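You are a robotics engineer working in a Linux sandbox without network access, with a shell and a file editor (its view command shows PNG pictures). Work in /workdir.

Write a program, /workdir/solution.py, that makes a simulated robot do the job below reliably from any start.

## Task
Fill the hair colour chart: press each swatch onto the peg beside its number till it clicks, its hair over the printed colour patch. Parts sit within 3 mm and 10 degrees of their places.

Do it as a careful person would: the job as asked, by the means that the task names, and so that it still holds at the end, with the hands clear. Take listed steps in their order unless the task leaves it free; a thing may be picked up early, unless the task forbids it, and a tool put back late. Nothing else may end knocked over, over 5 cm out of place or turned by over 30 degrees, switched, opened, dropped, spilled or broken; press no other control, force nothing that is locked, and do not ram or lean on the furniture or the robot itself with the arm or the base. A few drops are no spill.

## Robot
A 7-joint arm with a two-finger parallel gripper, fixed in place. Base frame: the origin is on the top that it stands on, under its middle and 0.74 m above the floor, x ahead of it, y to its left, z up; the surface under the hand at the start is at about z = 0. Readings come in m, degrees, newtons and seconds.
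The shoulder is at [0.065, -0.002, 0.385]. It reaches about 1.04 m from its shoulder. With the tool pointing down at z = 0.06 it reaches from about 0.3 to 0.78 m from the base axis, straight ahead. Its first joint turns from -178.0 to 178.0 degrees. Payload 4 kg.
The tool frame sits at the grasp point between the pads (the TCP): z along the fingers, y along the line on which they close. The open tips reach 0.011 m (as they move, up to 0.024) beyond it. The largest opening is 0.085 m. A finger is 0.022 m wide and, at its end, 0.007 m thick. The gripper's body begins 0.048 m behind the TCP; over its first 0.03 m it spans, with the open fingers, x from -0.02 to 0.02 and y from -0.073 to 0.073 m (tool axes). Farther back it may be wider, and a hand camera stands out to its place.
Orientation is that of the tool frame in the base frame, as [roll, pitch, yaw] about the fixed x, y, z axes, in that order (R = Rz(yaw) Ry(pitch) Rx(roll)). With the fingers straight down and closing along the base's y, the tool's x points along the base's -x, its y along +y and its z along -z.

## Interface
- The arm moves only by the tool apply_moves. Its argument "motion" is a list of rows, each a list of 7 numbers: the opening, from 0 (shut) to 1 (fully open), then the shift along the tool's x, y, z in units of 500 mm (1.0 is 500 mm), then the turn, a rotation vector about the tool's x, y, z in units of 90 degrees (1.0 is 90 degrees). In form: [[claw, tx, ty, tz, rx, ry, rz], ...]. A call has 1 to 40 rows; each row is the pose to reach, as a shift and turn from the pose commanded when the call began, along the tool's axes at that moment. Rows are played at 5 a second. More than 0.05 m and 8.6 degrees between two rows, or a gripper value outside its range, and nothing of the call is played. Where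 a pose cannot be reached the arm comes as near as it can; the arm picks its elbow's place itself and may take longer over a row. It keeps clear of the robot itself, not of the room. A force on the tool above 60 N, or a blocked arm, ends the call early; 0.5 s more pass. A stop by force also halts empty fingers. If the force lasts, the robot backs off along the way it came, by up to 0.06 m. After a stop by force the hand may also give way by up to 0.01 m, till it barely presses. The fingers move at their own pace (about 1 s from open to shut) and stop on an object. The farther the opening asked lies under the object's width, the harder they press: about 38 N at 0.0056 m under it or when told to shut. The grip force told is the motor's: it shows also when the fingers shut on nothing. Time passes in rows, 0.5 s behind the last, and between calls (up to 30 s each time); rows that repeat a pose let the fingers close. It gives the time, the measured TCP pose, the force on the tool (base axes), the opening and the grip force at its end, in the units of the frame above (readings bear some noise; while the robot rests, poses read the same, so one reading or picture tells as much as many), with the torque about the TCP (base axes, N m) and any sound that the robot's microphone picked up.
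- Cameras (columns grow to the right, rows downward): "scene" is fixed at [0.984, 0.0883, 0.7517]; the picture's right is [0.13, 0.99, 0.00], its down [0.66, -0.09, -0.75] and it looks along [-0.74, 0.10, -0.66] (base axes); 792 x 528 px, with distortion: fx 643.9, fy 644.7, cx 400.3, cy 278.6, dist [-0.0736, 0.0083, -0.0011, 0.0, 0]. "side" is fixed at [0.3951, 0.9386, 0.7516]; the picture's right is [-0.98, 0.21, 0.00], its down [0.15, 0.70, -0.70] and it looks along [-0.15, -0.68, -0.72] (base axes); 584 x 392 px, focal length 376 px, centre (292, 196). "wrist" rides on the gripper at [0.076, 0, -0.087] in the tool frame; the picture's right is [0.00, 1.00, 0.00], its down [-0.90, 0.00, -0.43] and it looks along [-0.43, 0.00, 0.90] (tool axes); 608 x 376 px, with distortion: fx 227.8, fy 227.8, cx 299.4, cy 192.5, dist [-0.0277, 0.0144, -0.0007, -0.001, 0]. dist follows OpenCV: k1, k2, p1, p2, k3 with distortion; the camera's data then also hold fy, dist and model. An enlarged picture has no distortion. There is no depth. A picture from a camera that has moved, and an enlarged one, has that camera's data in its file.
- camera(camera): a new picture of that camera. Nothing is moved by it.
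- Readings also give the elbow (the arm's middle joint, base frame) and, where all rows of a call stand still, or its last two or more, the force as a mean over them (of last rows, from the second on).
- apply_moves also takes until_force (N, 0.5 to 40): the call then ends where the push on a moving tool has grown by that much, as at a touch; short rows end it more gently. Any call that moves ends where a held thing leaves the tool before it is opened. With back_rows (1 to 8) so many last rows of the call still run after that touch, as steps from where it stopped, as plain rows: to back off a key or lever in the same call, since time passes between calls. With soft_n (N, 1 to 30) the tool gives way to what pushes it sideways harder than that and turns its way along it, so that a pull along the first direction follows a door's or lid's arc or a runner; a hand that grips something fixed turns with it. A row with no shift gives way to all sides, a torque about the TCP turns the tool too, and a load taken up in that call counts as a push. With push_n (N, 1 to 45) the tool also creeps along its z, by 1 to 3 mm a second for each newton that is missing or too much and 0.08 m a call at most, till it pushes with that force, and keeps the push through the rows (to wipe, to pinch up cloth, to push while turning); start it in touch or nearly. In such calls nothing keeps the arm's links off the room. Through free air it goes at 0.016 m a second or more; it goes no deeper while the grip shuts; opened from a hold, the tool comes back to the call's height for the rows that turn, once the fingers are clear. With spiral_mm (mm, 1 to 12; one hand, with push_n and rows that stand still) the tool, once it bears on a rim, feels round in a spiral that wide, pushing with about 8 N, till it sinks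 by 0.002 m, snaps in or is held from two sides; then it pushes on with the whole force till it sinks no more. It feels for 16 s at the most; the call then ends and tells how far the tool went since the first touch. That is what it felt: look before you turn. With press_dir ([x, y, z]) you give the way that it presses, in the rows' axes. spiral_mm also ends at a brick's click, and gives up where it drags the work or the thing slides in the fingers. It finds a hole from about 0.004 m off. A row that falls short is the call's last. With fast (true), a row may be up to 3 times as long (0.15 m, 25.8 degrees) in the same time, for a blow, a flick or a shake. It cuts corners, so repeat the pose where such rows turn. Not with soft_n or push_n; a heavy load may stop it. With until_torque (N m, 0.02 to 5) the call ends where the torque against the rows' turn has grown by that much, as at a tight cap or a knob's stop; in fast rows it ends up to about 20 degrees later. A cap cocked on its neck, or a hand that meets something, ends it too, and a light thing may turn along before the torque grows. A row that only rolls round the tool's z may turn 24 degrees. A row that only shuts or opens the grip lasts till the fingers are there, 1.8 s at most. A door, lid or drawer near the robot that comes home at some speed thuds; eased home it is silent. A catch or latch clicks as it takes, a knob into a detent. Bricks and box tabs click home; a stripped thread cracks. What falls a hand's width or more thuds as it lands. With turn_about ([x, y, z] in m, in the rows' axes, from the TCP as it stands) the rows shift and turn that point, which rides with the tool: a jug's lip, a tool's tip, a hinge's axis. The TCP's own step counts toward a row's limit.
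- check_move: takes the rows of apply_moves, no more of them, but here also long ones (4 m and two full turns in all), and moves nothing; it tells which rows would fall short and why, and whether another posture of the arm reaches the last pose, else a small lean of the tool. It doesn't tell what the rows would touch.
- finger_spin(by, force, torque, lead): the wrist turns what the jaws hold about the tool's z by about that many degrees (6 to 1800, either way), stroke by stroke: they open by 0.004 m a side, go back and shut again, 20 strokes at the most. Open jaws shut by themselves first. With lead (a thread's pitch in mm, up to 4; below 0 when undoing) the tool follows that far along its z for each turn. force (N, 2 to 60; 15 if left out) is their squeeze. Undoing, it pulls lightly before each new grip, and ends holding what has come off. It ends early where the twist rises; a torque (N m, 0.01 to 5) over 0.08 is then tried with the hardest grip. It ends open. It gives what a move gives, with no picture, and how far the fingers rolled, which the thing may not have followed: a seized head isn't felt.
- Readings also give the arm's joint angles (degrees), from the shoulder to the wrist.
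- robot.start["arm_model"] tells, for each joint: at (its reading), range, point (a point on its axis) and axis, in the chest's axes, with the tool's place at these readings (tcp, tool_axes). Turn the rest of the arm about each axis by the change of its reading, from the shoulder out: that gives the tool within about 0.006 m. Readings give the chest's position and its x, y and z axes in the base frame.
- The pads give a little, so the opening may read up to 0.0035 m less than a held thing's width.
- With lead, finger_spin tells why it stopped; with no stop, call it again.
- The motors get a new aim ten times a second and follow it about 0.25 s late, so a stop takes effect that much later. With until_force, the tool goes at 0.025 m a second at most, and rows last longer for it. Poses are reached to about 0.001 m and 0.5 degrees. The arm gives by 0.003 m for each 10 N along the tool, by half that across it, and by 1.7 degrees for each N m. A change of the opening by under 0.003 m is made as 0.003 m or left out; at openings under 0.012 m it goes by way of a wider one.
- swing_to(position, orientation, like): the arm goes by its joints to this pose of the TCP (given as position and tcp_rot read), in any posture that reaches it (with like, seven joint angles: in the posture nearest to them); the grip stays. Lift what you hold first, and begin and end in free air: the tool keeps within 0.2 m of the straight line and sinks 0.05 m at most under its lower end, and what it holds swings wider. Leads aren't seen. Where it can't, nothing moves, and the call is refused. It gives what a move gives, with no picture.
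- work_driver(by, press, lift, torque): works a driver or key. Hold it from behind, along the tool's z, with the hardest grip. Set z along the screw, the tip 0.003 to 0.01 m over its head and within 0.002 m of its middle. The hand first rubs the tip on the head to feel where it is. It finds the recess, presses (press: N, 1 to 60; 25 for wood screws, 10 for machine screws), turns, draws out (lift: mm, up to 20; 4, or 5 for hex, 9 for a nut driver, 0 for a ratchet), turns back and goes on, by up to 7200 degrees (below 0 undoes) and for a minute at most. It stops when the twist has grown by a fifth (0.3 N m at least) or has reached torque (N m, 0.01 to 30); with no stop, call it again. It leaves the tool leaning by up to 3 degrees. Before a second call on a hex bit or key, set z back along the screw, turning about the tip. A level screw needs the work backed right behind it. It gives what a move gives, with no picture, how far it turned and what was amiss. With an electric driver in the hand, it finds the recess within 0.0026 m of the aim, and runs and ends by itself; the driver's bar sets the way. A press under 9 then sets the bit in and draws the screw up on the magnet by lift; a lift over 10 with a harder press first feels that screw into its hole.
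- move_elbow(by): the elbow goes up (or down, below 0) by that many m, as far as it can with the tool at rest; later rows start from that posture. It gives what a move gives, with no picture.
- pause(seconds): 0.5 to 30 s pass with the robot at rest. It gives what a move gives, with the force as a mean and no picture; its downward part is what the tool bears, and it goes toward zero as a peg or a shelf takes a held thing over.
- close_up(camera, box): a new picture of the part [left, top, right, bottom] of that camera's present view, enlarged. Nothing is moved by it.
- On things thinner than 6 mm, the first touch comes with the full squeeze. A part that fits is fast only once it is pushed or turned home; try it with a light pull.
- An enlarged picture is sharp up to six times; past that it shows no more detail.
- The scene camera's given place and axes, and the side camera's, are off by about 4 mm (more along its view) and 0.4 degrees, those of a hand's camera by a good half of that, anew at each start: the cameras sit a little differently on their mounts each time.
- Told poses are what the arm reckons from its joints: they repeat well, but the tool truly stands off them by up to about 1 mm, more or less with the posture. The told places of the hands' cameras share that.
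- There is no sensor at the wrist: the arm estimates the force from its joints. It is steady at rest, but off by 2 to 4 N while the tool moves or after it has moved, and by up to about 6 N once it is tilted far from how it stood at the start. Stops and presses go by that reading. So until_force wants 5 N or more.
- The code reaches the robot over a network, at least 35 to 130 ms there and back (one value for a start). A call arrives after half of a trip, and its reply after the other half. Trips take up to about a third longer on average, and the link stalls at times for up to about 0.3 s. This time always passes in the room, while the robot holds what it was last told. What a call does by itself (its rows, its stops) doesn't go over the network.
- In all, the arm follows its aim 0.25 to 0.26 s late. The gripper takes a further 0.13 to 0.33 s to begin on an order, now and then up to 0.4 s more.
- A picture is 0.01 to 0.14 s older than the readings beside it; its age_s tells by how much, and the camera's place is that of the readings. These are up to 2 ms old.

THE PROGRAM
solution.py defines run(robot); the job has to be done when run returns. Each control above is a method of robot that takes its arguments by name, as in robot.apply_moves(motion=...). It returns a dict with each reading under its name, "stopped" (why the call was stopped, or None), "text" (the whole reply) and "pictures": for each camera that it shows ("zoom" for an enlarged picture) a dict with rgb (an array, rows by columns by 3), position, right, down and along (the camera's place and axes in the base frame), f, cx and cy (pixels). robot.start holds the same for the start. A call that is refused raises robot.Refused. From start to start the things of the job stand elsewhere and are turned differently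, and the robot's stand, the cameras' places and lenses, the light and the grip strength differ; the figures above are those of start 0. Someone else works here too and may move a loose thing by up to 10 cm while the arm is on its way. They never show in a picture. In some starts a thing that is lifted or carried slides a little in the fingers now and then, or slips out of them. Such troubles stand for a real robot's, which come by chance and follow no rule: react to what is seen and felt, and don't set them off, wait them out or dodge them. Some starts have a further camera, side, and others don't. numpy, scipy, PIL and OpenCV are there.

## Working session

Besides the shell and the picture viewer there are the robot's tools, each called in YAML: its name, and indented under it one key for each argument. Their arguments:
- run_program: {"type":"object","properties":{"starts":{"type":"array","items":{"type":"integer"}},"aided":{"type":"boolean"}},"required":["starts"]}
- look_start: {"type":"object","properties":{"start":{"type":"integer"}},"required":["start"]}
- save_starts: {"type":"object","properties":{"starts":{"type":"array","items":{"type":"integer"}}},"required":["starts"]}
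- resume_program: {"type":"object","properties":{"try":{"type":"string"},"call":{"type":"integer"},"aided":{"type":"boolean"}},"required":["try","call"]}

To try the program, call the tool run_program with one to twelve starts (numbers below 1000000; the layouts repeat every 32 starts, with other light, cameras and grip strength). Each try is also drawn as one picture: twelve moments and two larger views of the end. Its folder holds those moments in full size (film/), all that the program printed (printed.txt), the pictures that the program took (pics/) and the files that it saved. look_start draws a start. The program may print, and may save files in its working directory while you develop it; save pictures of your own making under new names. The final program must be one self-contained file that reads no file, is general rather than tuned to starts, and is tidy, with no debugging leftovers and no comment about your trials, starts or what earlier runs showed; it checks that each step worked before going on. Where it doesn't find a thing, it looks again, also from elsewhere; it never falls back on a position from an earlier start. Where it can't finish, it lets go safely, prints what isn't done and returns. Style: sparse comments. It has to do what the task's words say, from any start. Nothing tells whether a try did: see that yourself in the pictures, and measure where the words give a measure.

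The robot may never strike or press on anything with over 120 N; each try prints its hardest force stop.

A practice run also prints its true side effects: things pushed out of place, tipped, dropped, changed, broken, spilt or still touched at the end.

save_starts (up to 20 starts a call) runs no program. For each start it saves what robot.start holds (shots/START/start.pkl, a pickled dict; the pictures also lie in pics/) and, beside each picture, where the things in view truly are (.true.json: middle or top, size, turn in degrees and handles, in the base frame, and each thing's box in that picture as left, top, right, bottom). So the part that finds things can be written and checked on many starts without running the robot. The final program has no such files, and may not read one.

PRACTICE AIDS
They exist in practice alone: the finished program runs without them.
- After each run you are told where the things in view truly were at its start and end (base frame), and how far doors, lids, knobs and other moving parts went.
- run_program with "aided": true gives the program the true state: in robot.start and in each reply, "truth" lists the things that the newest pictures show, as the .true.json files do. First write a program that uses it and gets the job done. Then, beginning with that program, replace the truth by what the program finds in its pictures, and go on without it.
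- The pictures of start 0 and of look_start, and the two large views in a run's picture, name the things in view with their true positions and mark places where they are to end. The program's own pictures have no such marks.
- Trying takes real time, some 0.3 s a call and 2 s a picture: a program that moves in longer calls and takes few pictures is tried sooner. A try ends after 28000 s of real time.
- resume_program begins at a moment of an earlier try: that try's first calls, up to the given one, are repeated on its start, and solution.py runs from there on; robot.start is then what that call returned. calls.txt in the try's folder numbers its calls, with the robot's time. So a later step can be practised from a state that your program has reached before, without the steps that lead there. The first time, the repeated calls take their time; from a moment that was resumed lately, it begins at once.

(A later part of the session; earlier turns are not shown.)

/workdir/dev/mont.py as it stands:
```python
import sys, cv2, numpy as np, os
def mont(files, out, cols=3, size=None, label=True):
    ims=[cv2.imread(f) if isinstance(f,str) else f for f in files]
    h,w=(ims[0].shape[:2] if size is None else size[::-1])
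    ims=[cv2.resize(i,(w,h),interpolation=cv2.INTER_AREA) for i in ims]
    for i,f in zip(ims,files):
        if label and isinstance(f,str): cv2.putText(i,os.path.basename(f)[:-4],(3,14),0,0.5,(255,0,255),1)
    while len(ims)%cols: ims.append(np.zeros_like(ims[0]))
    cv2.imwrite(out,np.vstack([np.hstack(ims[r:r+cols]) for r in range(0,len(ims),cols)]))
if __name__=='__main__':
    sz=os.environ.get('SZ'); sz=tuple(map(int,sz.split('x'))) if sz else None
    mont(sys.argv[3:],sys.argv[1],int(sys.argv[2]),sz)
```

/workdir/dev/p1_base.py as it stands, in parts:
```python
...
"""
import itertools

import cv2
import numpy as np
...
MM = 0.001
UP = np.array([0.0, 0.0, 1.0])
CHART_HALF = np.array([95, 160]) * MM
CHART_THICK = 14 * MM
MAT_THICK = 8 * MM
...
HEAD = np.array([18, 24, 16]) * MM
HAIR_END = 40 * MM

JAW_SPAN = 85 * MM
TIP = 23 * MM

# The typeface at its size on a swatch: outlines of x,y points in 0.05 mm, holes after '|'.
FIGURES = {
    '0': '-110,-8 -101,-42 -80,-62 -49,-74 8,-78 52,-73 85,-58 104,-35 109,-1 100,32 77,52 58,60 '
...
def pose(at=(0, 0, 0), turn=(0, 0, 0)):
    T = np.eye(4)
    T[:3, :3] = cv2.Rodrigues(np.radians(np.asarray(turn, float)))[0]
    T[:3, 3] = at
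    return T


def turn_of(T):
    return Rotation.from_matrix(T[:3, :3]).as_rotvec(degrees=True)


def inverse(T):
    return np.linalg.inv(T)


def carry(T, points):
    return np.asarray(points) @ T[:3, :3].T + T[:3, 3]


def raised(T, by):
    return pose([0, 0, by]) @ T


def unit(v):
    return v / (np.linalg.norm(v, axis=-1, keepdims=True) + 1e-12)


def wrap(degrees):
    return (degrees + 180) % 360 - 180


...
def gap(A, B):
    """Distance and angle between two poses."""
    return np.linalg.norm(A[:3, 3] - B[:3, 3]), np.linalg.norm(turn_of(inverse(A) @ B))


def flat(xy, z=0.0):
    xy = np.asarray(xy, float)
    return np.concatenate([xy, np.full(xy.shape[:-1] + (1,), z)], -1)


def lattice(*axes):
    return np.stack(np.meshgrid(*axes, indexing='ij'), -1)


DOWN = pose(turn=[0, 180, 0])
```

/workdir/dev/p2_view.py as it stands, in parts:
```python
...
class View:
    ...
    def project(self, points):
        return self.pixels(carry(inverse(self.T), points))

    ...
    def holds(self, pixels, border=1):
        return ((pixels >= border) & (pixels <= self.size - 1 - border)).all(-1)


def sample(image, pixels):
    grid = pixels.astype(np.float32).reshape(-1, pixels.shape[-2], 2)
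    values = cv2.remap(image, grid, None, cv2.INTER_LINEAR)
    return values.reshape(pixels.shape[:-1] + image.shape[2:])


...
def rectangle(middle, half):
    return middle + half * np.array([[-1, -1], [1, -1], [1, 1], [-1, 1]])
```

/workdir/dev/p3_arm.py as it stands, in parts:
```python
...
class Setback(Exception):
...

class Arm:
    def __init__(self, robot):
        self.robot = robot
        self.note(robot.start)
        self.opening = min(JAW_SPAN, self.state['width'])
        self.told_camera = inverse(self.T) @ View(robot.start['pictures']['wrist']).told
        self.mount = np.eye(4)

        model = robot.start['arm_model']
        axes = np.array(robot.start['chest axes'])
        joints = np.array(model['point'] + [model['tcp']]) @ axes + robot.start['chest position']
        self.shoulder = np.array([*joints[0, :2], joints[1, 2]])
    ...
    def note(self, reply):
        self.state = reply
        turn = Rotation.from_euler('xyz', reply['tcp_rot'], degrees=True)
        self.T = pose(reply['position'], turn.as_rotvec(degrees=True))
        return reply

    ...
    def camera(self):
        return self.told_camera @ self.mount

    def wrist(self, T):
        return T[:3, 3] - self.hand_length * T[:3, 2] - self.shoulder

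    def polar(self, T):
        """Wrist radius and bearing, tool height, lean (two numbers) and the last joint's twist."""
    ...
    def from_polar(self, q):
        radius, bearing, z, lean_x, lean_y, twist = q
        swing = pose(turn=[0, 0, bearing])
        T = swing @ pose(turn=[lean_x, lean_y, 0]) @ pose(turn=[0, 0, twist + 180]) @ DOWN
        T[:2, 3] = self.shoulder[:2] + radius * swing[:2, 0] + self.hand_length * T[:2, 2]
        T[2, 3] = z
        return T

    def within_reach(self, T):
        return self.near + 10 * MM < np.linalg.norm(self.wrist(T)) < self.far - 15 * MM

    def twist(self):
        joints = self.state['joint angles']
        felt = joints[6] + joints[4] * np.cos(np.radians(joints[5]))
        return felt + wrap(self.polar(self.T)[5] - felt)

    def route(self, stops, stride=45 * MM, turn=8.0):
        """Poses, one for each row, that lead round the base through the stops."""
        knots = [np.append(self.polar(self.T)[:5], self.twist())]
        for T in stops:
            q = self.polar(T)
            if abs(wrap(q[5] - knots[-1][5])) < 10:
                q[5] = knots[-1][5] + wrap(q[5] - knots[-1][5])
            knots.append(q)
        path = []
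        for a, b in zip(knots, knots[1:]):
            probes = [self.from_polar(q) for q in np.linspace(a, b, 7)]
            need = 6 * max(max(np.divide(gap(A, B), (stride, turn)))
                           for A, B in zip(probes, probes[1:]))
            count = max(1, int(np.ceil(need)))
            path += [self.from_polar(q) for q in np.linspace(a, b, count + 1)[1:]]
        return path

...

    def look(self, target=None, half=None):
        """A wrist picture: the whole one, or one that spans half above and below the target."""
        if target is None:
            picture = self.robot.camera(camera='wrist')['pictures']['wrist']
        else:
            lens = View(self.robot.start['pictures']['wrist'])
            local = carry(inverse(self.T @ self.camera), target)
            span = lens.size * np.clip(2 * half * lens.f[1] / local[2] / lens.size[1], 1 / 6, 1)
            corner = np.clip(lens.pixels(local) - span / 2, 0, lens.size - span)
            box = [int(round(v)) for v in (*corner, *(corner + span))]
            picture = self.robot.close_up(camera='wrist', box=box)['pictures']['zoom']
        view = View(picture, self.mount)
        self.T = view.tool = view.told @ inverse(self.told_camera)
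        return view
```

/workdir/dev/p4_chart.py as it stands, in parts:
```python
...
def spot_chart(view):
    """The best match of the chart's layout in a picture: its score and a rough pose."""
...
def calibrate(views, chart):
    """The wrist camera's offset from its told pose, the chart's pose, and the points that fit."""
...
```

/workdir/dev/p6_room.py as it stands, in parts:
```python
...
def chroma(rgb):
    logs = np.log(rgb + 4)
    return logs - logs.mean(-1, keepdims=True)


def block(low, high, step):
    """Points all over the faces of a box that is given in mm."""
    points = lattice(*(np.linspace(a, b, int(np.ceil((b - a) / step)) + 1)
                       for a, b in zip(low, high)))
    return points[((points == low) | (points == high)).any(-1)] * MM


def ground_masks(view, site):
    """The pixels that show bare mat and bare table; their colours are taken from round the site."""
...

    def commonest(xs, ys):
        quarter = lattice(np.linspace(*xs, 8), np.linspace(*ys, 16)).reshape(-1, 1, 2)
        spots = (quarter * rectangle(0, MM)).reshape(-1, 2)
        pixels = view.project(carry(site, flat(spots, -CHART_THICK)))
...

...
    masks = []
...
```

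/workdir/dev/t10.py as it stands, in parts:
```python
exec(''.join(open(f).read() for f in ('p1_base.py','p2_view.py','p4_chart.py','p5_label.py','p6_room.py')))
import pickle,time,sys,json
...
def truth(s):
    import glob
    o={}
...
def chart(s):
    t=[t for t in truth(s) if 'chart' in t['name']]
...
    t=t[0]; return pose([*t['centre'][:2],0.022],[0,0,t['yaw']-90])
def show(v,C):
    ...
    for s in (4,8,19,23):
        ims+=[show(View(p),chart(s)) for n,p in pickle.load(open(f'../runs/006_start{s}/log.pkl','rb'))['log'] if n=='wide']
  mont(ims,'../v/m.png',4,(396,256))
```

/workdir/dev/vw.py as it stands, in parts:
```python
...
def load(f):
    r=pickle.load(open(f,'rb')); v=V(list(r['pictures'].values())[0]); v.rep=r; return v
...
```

View /workdir/v/m2.png

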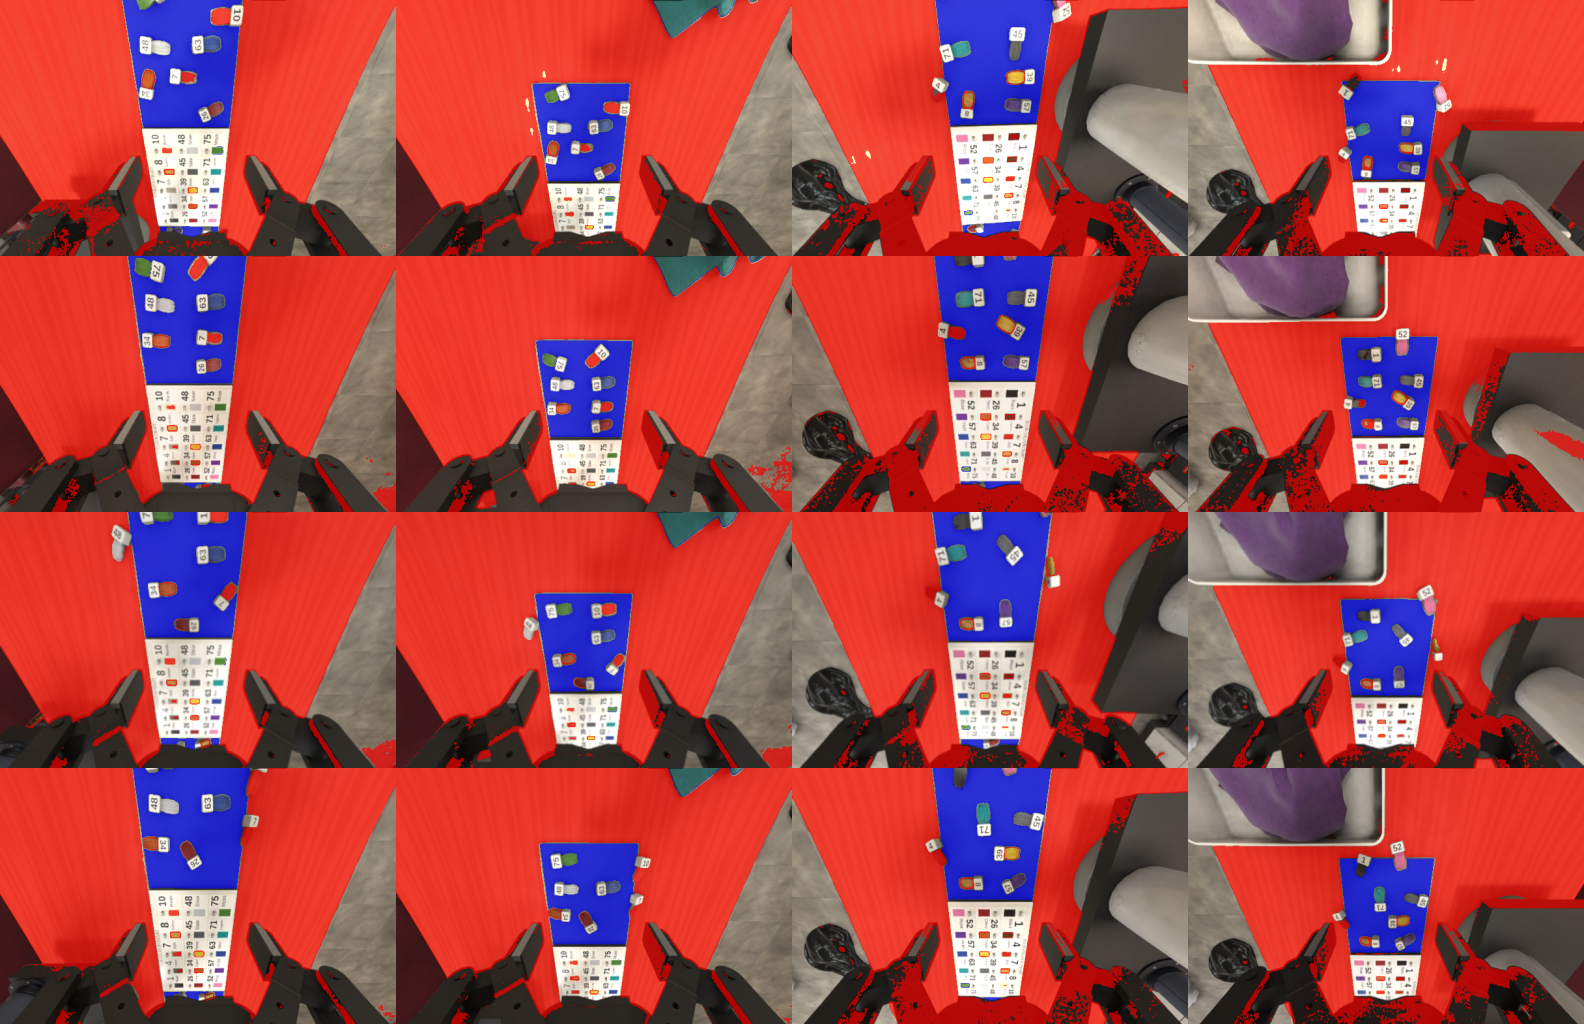

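View /workdir/v/m.png

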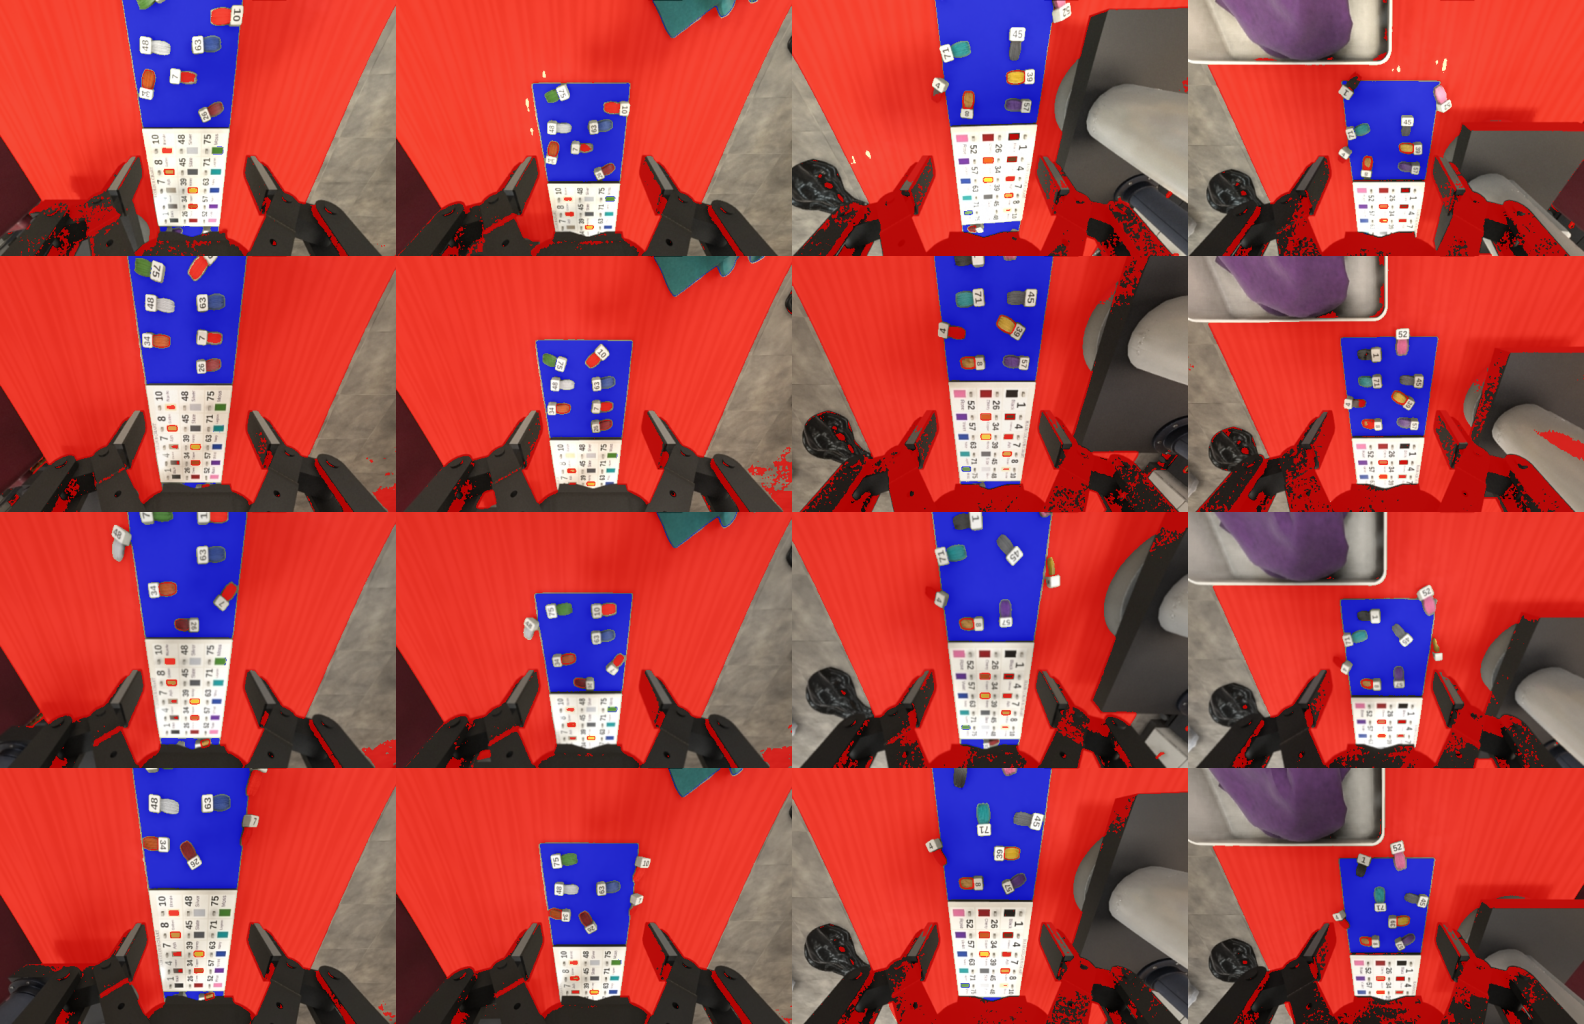

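```bash
cd /workdir/dev; python3 - <<'E'
s=open('p6_room.py').read()
a=s.index('def ground_masks')
s=s[:a]+'''def ground_masks(view, site):
    """The pixels that show bare mat and bare table; their colours are taken from round the site."""
    smooth = cv2.GaussianBlur(view.rgb, (0, 0), 0.8)

    def commonest(xs, ys):
        quarter = lattice(np.linspace(*xs, 8), np.linspace(*ys, 16)).reshape(-1, 1, 2)
        spots = (quarter * rectangle(0, MM)).reshape(-1, 2)
        pixels = view.project(carry(site, flat(spots, -CHART_THICK)))
        seen = sample(smooth, pixels)
        seen = seen[view.holds(pixels) & (seen.max(1) > 70)]
        close = np.linalg.norm(chroma(seen) - chroma(seen)[:, None], axis=2) < 0.05
        return seen[close[close.sum(1).argmax()]].mean(0) if len(seen) > 20 else np.full(3, 200)

    paper = chroma(commonest((0, 90), (0, 155)))
    hues = chroma(smooth) - paper
    masks = []
    for colour in commonest((0, 70), (180, 340)), commonest((130, 220), (0, 400)):
        hue = chroma(colour) - paper
        masks.append((np.linalg.norm(hues - 1.2 * hue, axis=2) < 0.65 * np.linalg.norm(hue))
                     & (smooth.sum(2) > 0.35 * colour.sum()))
    return masks


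'''
open('p6_room.py','w').write(s)
s=open('t10.py').read()
s=s.replace("""    j=json.load(open(f'../shots/{s}/pics/000_scene.true.json')); return j if isinstance(j,list) else j['things']""","""    import glob
    o={}
    for f in glob.glob(f'../shots/{s}/pics/*.true.json'):
        j=json.load(open(f)); o.update({t['name']:t for t in (j if isinstance(j,list) else j['things'])})
    return list(o.values())""")
s=s.replace("""    t=[t for t in truth(s) if 'chart' in t['name']][0]; return""","""    t=[t for t in truth(s) if 'chart' in t['name']]
    if not t: return spot_chart(View(pickle.load(open(f'../shots/{s}/start.pkl','rb'))['pictures']['scene']))[1]
    t=t[0]; return""")
open('t10.py','w').write(s)
E
python3 t10.py s 2 4 10 11 14 17 18 20 25 28 30 31 0 1 3 5
```

```text
(no output)
```

View /workdir/v/m.png

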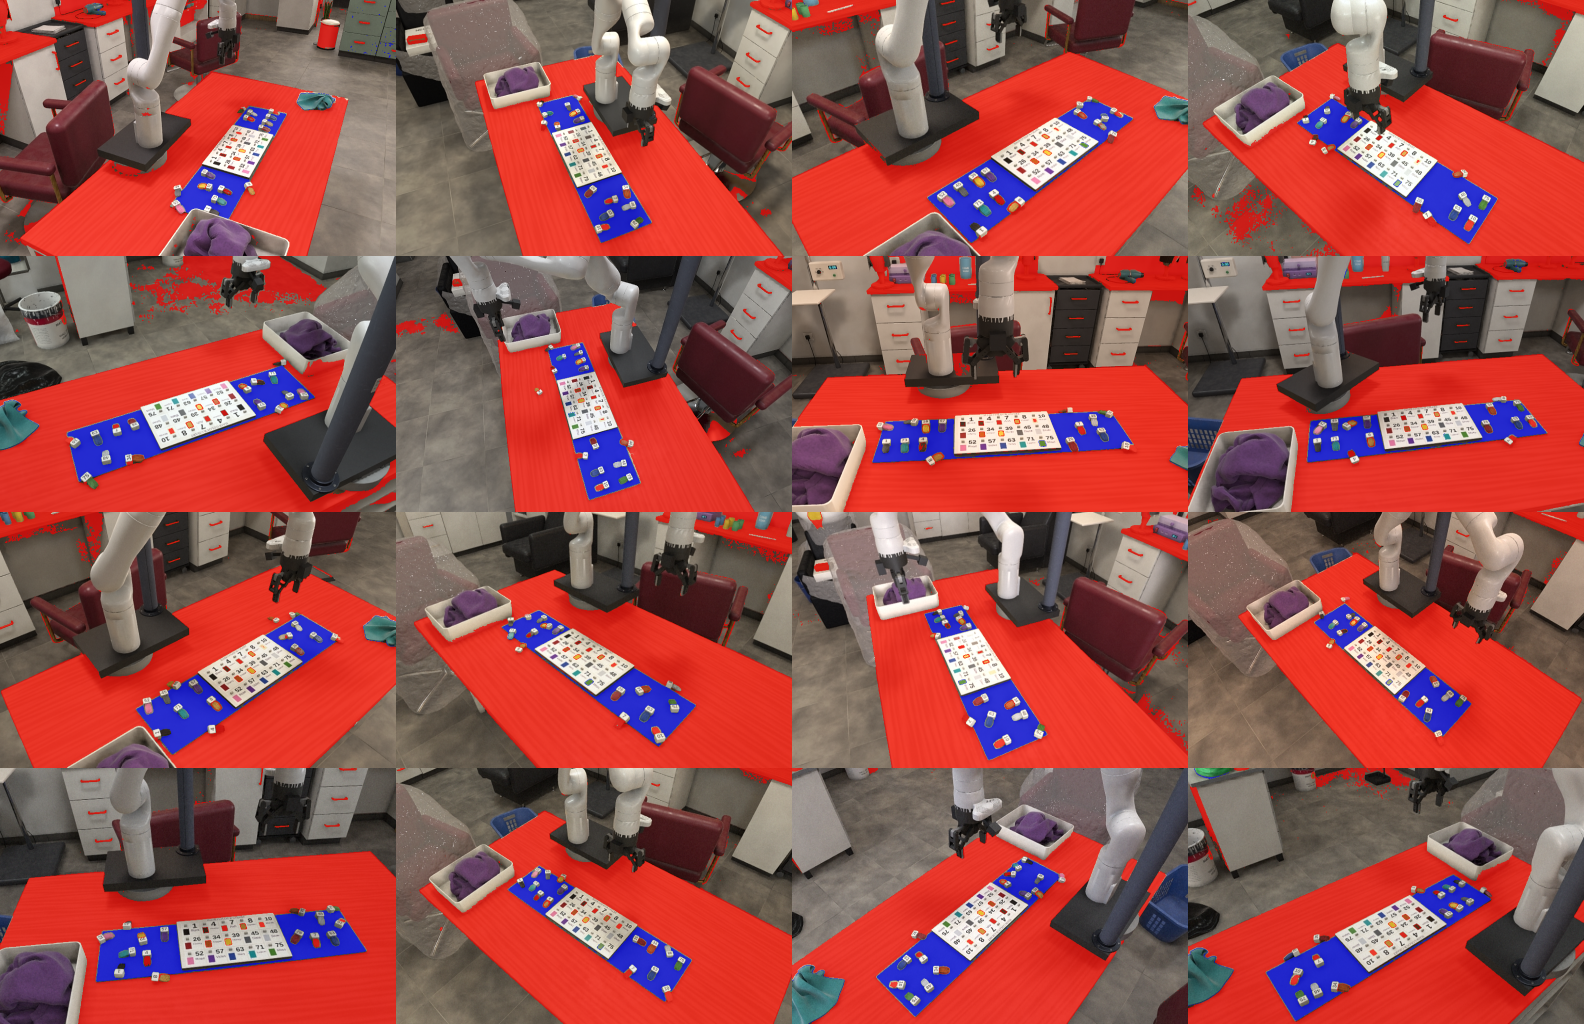

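```bash
cd /workdir/dev; python3 - <<'E'
import re
s=open('p1_base.py').read()
s=s.replace("import itertools\n","import itertools\nimport re\n")
s=s.replace("HAIR_END = 40 * MM\n","")
s=s.replace("TIP = 23 * MM\n","TIP = 23 * MM\nFINGER_HALF = 11 * MM\nGIVE = np.array([0.16, 0.16, 0.33]) * MM  # of the arm for each newton, in the tool's axes\n")
s=s.replace('''DOWN = pose(turn=[0, 180, 0])
''','''def block(low, high, step):
    """Points all over the faces of a box; the arguments are in mm."""
    points = lattice(*(np.linspace(a, b, int(np.ceil((b - a) / step)) + 1)
                       for a, b in zip(low, high)))
    return points[((points == low) | (points == high)).any(-1)] * MM


DOWN = pose(turn=[0, 180, 0])
''')
open('p1_base.py','w').write(s)

s=open('p3_arm.py').read()
s=s.replace('''class Arm:
    def __init__(self, robot):
        self.robot = robot
''','''FINGER = np.vstack([block((-11, 0, 17), (11, 7, 23), 4), block((-11, 0, -7), (11, 13, 17), 6),
                    block((-14, 5, -18), (14, 19, -7), 8), block((-20, 10, -35), (20, 37, -18), 12)])
PALM = np.vstack([block((-20, -60, -52), (20, 60, -35), 15), block((-22, -73, -85), (22, 73, -52), 15),
                  block((-54, -43, -142), (43, 43, -78), 20), block((43, -16, -122), (99, 16, -87), 12),
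                  block((-47, -47, -172), (80, 47, -142), 20), block((-45, -45, -300), (45, 45, -172), 30)])


def hand_points(opening):
    finger = FINGER + [0, opening / 2, 0]
    return np.vstack([finger, finger * [1, -1, 1], PALM])


class Arm:
    def __init__(self, robot):
        self.robot = robot
        self.clicked = False
''')
s=s.replace('''        self.state = reply
''','''        self.state = reply
        self.clicked |= bool(re.search('heard:.*(snap|click)', reply.get('text', '')))
''')
s=s.replace('''        return self.near + 10 * MM < np.linalg.norm(self.wrist(T)) < self.far - 15 * MM
''','''        x, y, z = self.wrist(T)
        return (np.linalg.norm([x, y, max(z, 0)]) > self.near + 6 * MM
                and np.linalg.norm([x, y, z]) < self.far - 15 * MM and abs(self.polar(T)[5]) < 165)
''')
a=s.index('    def route('); b=s.index('    def look(')
s=s[:a]+'''    def route(self, A, B, stride=45 * MM, turn=8.0):
        """Poses, one for each row, that lead round the base and within the last joint's range."""
        a, b = self.polar(A), self.polar(B)
        if abs(a[5]) > 165:
            a[5] = self.twist() + wrap(a[5] - self.twist())
        probes = [self.from_polar(q) for q in np.linspace(a, b, 7)]
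        need = 6 * max(max(np.divide(gap(*pair), (stride, turn))) for pair in zip(probes, probes[1:]))
        return [self.from_polar(q) for q in np.linspace(a, b, int(need) + 2)[1:]]

    def rows(self, path):
        rows, last = [], np.zeros(3)
        for T in path:
            step = inverse(self.T) @ T
            turn = turn_of(step)
            last = min(turn, turn - 360 * unit(turn), key=lambda t: np.linalg.norm(t - last))
            rows.append([float(v) for v in (self.opening / JAW_SPAN, *step[:3, 3] / 0.5, *last / 90)])
        return rows

    def can_follow(self, path):
        keep = np.unique(np.linspace(0, len(path) - 1, 40).round().astype(int))
        try:
            reply = self.robot.check_move(motion=self.rows([path[k] for k in keep]))
        except self.robot.Refused:
            return False
        return 'fall short' not in reply['text']

    def play(self, path, **options):
        return self.note(self.robot.apply_moves(motion=self.rows(path), **options))

    def follow(self, path):
        for k in range(0, len(path), 21):
            part = path[k:k + 21]
            reply = self.play(part)
            distance, turn = gap(self.T, part[-1])
            if reply['stopped'] or distance > 6 * MM or turn > 3:
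                raise Setback(reply['stopped'] or 'the arm fell short')

    def settle(self, T):
        for _ in range(4):
            self.follow(self.route(self.T, T, 8 * MM, 4) + [T] * 2)
            if np.linalg.norm((self.T - T)[:2, 3]) < 0.25 * MM:
                break

    def line(self, shift, stride):
        count = min(36, int(np.linalg.norm(shift) / stride) + 1)
        return [pose(shift * k / count) @ self.T for k in range(1, count + 1)]

    def feel(self, shift, stride, force):
        """Shifts the tool until it touches something."""
        self.play(self.line(shift, stride), until_force=force)

    def press(self, normal, unloaded, forces):
        """Pushes against the normal, harder at each step until it clicks, and eases off again."""
        axes = self.T[:3, :3]
        per_newton = axes @ (GIVE * (-normal @ axes))

        def load(force):
            missing = force - (np.array(self.state['ft_force']) - unloaded) @ normal
            path = self.line(per_newton * missing, 2 * MM)
            return self.play(path + path[-1:] * 2)

        for force in forces:
            if self.clicked or load(force)['stopped']:
                break
        load(3)

    def grip(self, opening):
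        self.opening = opening
        return self.play([self.T])['width']

    def raise_elbow(self):
        if abs(self.state['joint angles'][2]) > 20:
            self.note(self.robot.move_elbow(by=0.2))

    def vantages(self, target, heading, distance, pitch=0.0, side=0.0):
        """Poses in reach from which the wrist camera sees the target clear of the fingers."""
        outward = unit(flat((target - self.shoulder)[:2]))
        sight = (pose(turn=[0.7 * side, 0, 0]) @ pose(turn=[0, -8, 0]))[:3, 2]
        tweaks = itertools.product(range(-40, 41, 8), (0, -18, 18))
        for lean, swerve in sorted(tweaks, key=lambda t: abs(t[0]) + abs(t[1]) / 2):
            T = (pose(turn=lean * np.cross(UP, outward)) @ pose(turn=[0, 0, heading + swerve])
                 @ DOWN @ pose(turn=[0, -pitch, 0]) @ pose(turn=[0.3 * side, 0, 0]))
            T[:3, 3] = target - T[:3, :3] @ (self.camera[:3, 3] + distance * sight)
            if self.within_reach(T):
                yield T

'''+s[b:]
s=s.replace('''        felt = joints[6] + joints[4] * np.cos(np.radians(joints[5]))
        return felt + wrap(self.polar(self.T)[5] - felt)
''','''        return joints[6] + joints[4] * np.cos(np.radians(joints[5]))
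''')
s=s.replace("self.T = view.tool = view.told","self.T = view.told")
open('p3_arm.py','w').write(s)

s=open('p6_room.py').read()
a=s.index('def block'); b=s.index('def ground_masks')
s=s[:a]+s[b:]
s+='''class Table:
    """Heights round the site. All space counts as taken until bare ground was seen through it."""
    CELL, LAYER = 2 * MM, 6 * MM
    HALF, TALLEST, OVERHANG = np.array([0.45, 0.72]), 0.18, 0.12

    def __init__(self, site):
        self.site = site
        self.frame = raised(site, -MAT_THICK - CHART_THICK)
        axes = [(np.arange(-n, n) + 0.5) * self.CELL for n in np.round(self.HALF / self.CELL)]
        self.cells = carry(self.frame, flat(lattice(*axes)))
        self.levels = np.arange(self.LAYER / 2, self.TALLEST, self.LAYER)
        self.voxels = self.cells[1::3, 1::3, None] + UP * self.levels[:, None]
        self.taken = np.ones(self.voxels.shape[:3], bool)
        self.seen = np.zeros((2,) + self.cells.shape[:2], bool)
        self.ground, self.bulk = np.zeros(self.seen.shape, np.float32)

    def index(self, points):
        ij = (carry(inverse(self.frame), points)[..., :2] + self.HALF) / self.CELL
        return tuple(np.clip(ij.astype(int), 0, np.array(self.ground.shape) - 1).T)

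    def carve(self, view, chart):
        """Frees the space in front of bare ground; returns where small things lie."""
        bare = np.any(ground_masks(view, self.site), 0).astype(np.uint8)
        rim = rectangle(0, CHART_HALF + 4 * MM)
        rim = np.vstack([np.linspace(a, b, 12) for a, b in zip(rim, np.roll(rim, 1, 0))])
        rim = view.project(carry(chart, np.vstack([flat(rim), flat(rim, -CHART_THICK)])))
        cv2.fillConvexPoly(bare, cv2.convexHull(rim.astype(np.int32)), 1)
        bare = cv2.morphologyEx(bare, cv2.MORPH_CLOSE, np.ones((5, 5), np.uint8))
        _, parts, stats, middles = cv2.connectedComponentsWithStats(1 - bare)
        rays = view.rays(np.nan_to_num(middles)) @ view.T[:3, :3].T
        depths = (view.T[2, 3] - self.frame[2, 3] - HEAD[2]) / np.maximum(-rays[:, 2], 0.01)
        sizes = np.sqrt(stats[:, 4]) * depths / view.f[0]
        reach = 2 * int(0.011 * view.f[0]) + 1
        free = cv2.erode(bare | (sizes < 0.07)[parts], np.ones((reach, reach), np.uint8))

        pixels = view.project(self.voxels[self.taken])
        columns, rows = np.clip(pixels + 0.5, 0, view.size - 1).astype(int).T
        self.taken[self.taken] = ~(view.holds(pixels) & (free[rows, columns] > 0))
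        low = self.levels < self.OVERHANG
        upper = np.logical_and.accumulate(self.taken[..., low.sum() - 1:], -1)[..., 1:]
        tops = (np.concatenate([self.taken[..., low], upper], -1) * self.levels).max(-1)
        self.bulk = np.kron(tops, np.ones((3, 3))).astype(np.float32)
        return list((view.T[:3, 3] + rays * depths[:, None])[(sizes > 0.011) & (sizes < 0.07)])

    def trace_mat(self, view):
        pixels = view.project(self.cells + UP * MAT_THICK)
        for seen, mask in zip(self.seen, ground_masks(view, self.site)):
            seen |= sample(mask.astype(np.float32), pixels) > 0.5
        mat = ndimage.binary_opening(self.seen[0] & ~self.seen[1], iterations=4)
        parts = ndimage.label(mat)[0]
        near = (np.abs(carry(inverse(self.site), self.cells)[..., :2]) < CHART_HALF + 0.05).all(-1)
        corners = np.argwhere(mat & np.isin(parts, np.unique(parts[near])))[:, ::-1]
        self.ground[:] = 0
        if len(corners):
            outline = cv2.boxPoints(cv2.minAreaRect(corners.astype(np.float32)))
            cv2.fillConvexPoly(self.ground, np.round(outline * 16).astype(np.int32), MAT_THICK, shift=4)

    def relief(self, things, roomy):
        """The height of everything, things (points) included, widened by a margin."""
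        heights = self.ground.copy()
        np.maximum.at(heights, self.index(things), (things[:, 2] - self.frame[2, 3]).astype(np.float32))
        small, large = (cv2.getStructuringElement(cv2.MORPH_ELLIPSE, (n, n))
                        for n in ((7, 21) if roomy else (3, 5)))
        return np.maximum(cv2.dilate(heights, small), cv2.dilate(self.bulk, large)) + self.frame[2, 3]

    def clearance(self, relief, points):
        return (points[:, 2] - relief[self.index(points)]).min()

    def free_spots(self, relief, radius=0.06):
        window = np.ones((2 * int(radius / self.CELL) + 1,) * 2, np.uint8)
        even = (cv2.dilate(relief, window) - cv2.erode(relief, window) < MM)[::12, ::12]
        return np.column_stack([self.cells[::12, ::12][even][:, :2], relief[::12, ::12][even]])


'''
open('p6_room.py','w').write(s)
E
cat > t11.py <<'E'
from t10 import *
ims=[]
for s in (4,8,19,23):
    L=pickle.load(open(f'../runs/006_start{s}/log.pkl','rb'))
    st=pickle.load(open(f'../shots/{s}/start.pkl','rb'))
    vs=[View(p) for n,p in L['log'] if n=='chart']
    M,C,h=calibrate(vs,spot_chart(vs[0])[1])
    t=time.process_time()
    tb=Table(C); hints=[]
    for k,p in st['pictures'].items():
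        if k!='wrist': tb.carve(View(p),C)
    for n,p in L['log']:
        if n=='wide': v=View(p,M); hints+=tb.carve(v,C); tb.trace_mat(v)
    print(time.process_time()-t,len(hints))
    t=time.process_time(); r=tb.relief(carry(C,block((-95,-160,-1),(95,160,0),2.5)),False); print(time.process_time()-t, len(tb.free_spots(r)))
    im=cv2.applyColorMap((np.sqrt(np.clip(r,0,1)/0.18)*255).astype(np.uint8),cv2.COLORMAP_JET)
    for h in hints: i,j=tb.index(h); cv2.circle(im,(int(j),int(i)),2,(255,255,255),-1)
    for t in L['truth']: i,j=tb.index(np.array(t['centre'])); cv2.circle(im,(int(j),int(i)),8,(0,0,0),1)
    ims.append(im)
mont(ims,'../v/m.png',2,None)
E
python3 t11.py
```

```text
1.89829921 37
0.003610107999999723 857
1.7539855979999999 39
0.0036923629999998653 738
1.8075210830000001 37
0.003612017000000023 817
1.7529621300000002 38
0.0036209570000007574 757
```

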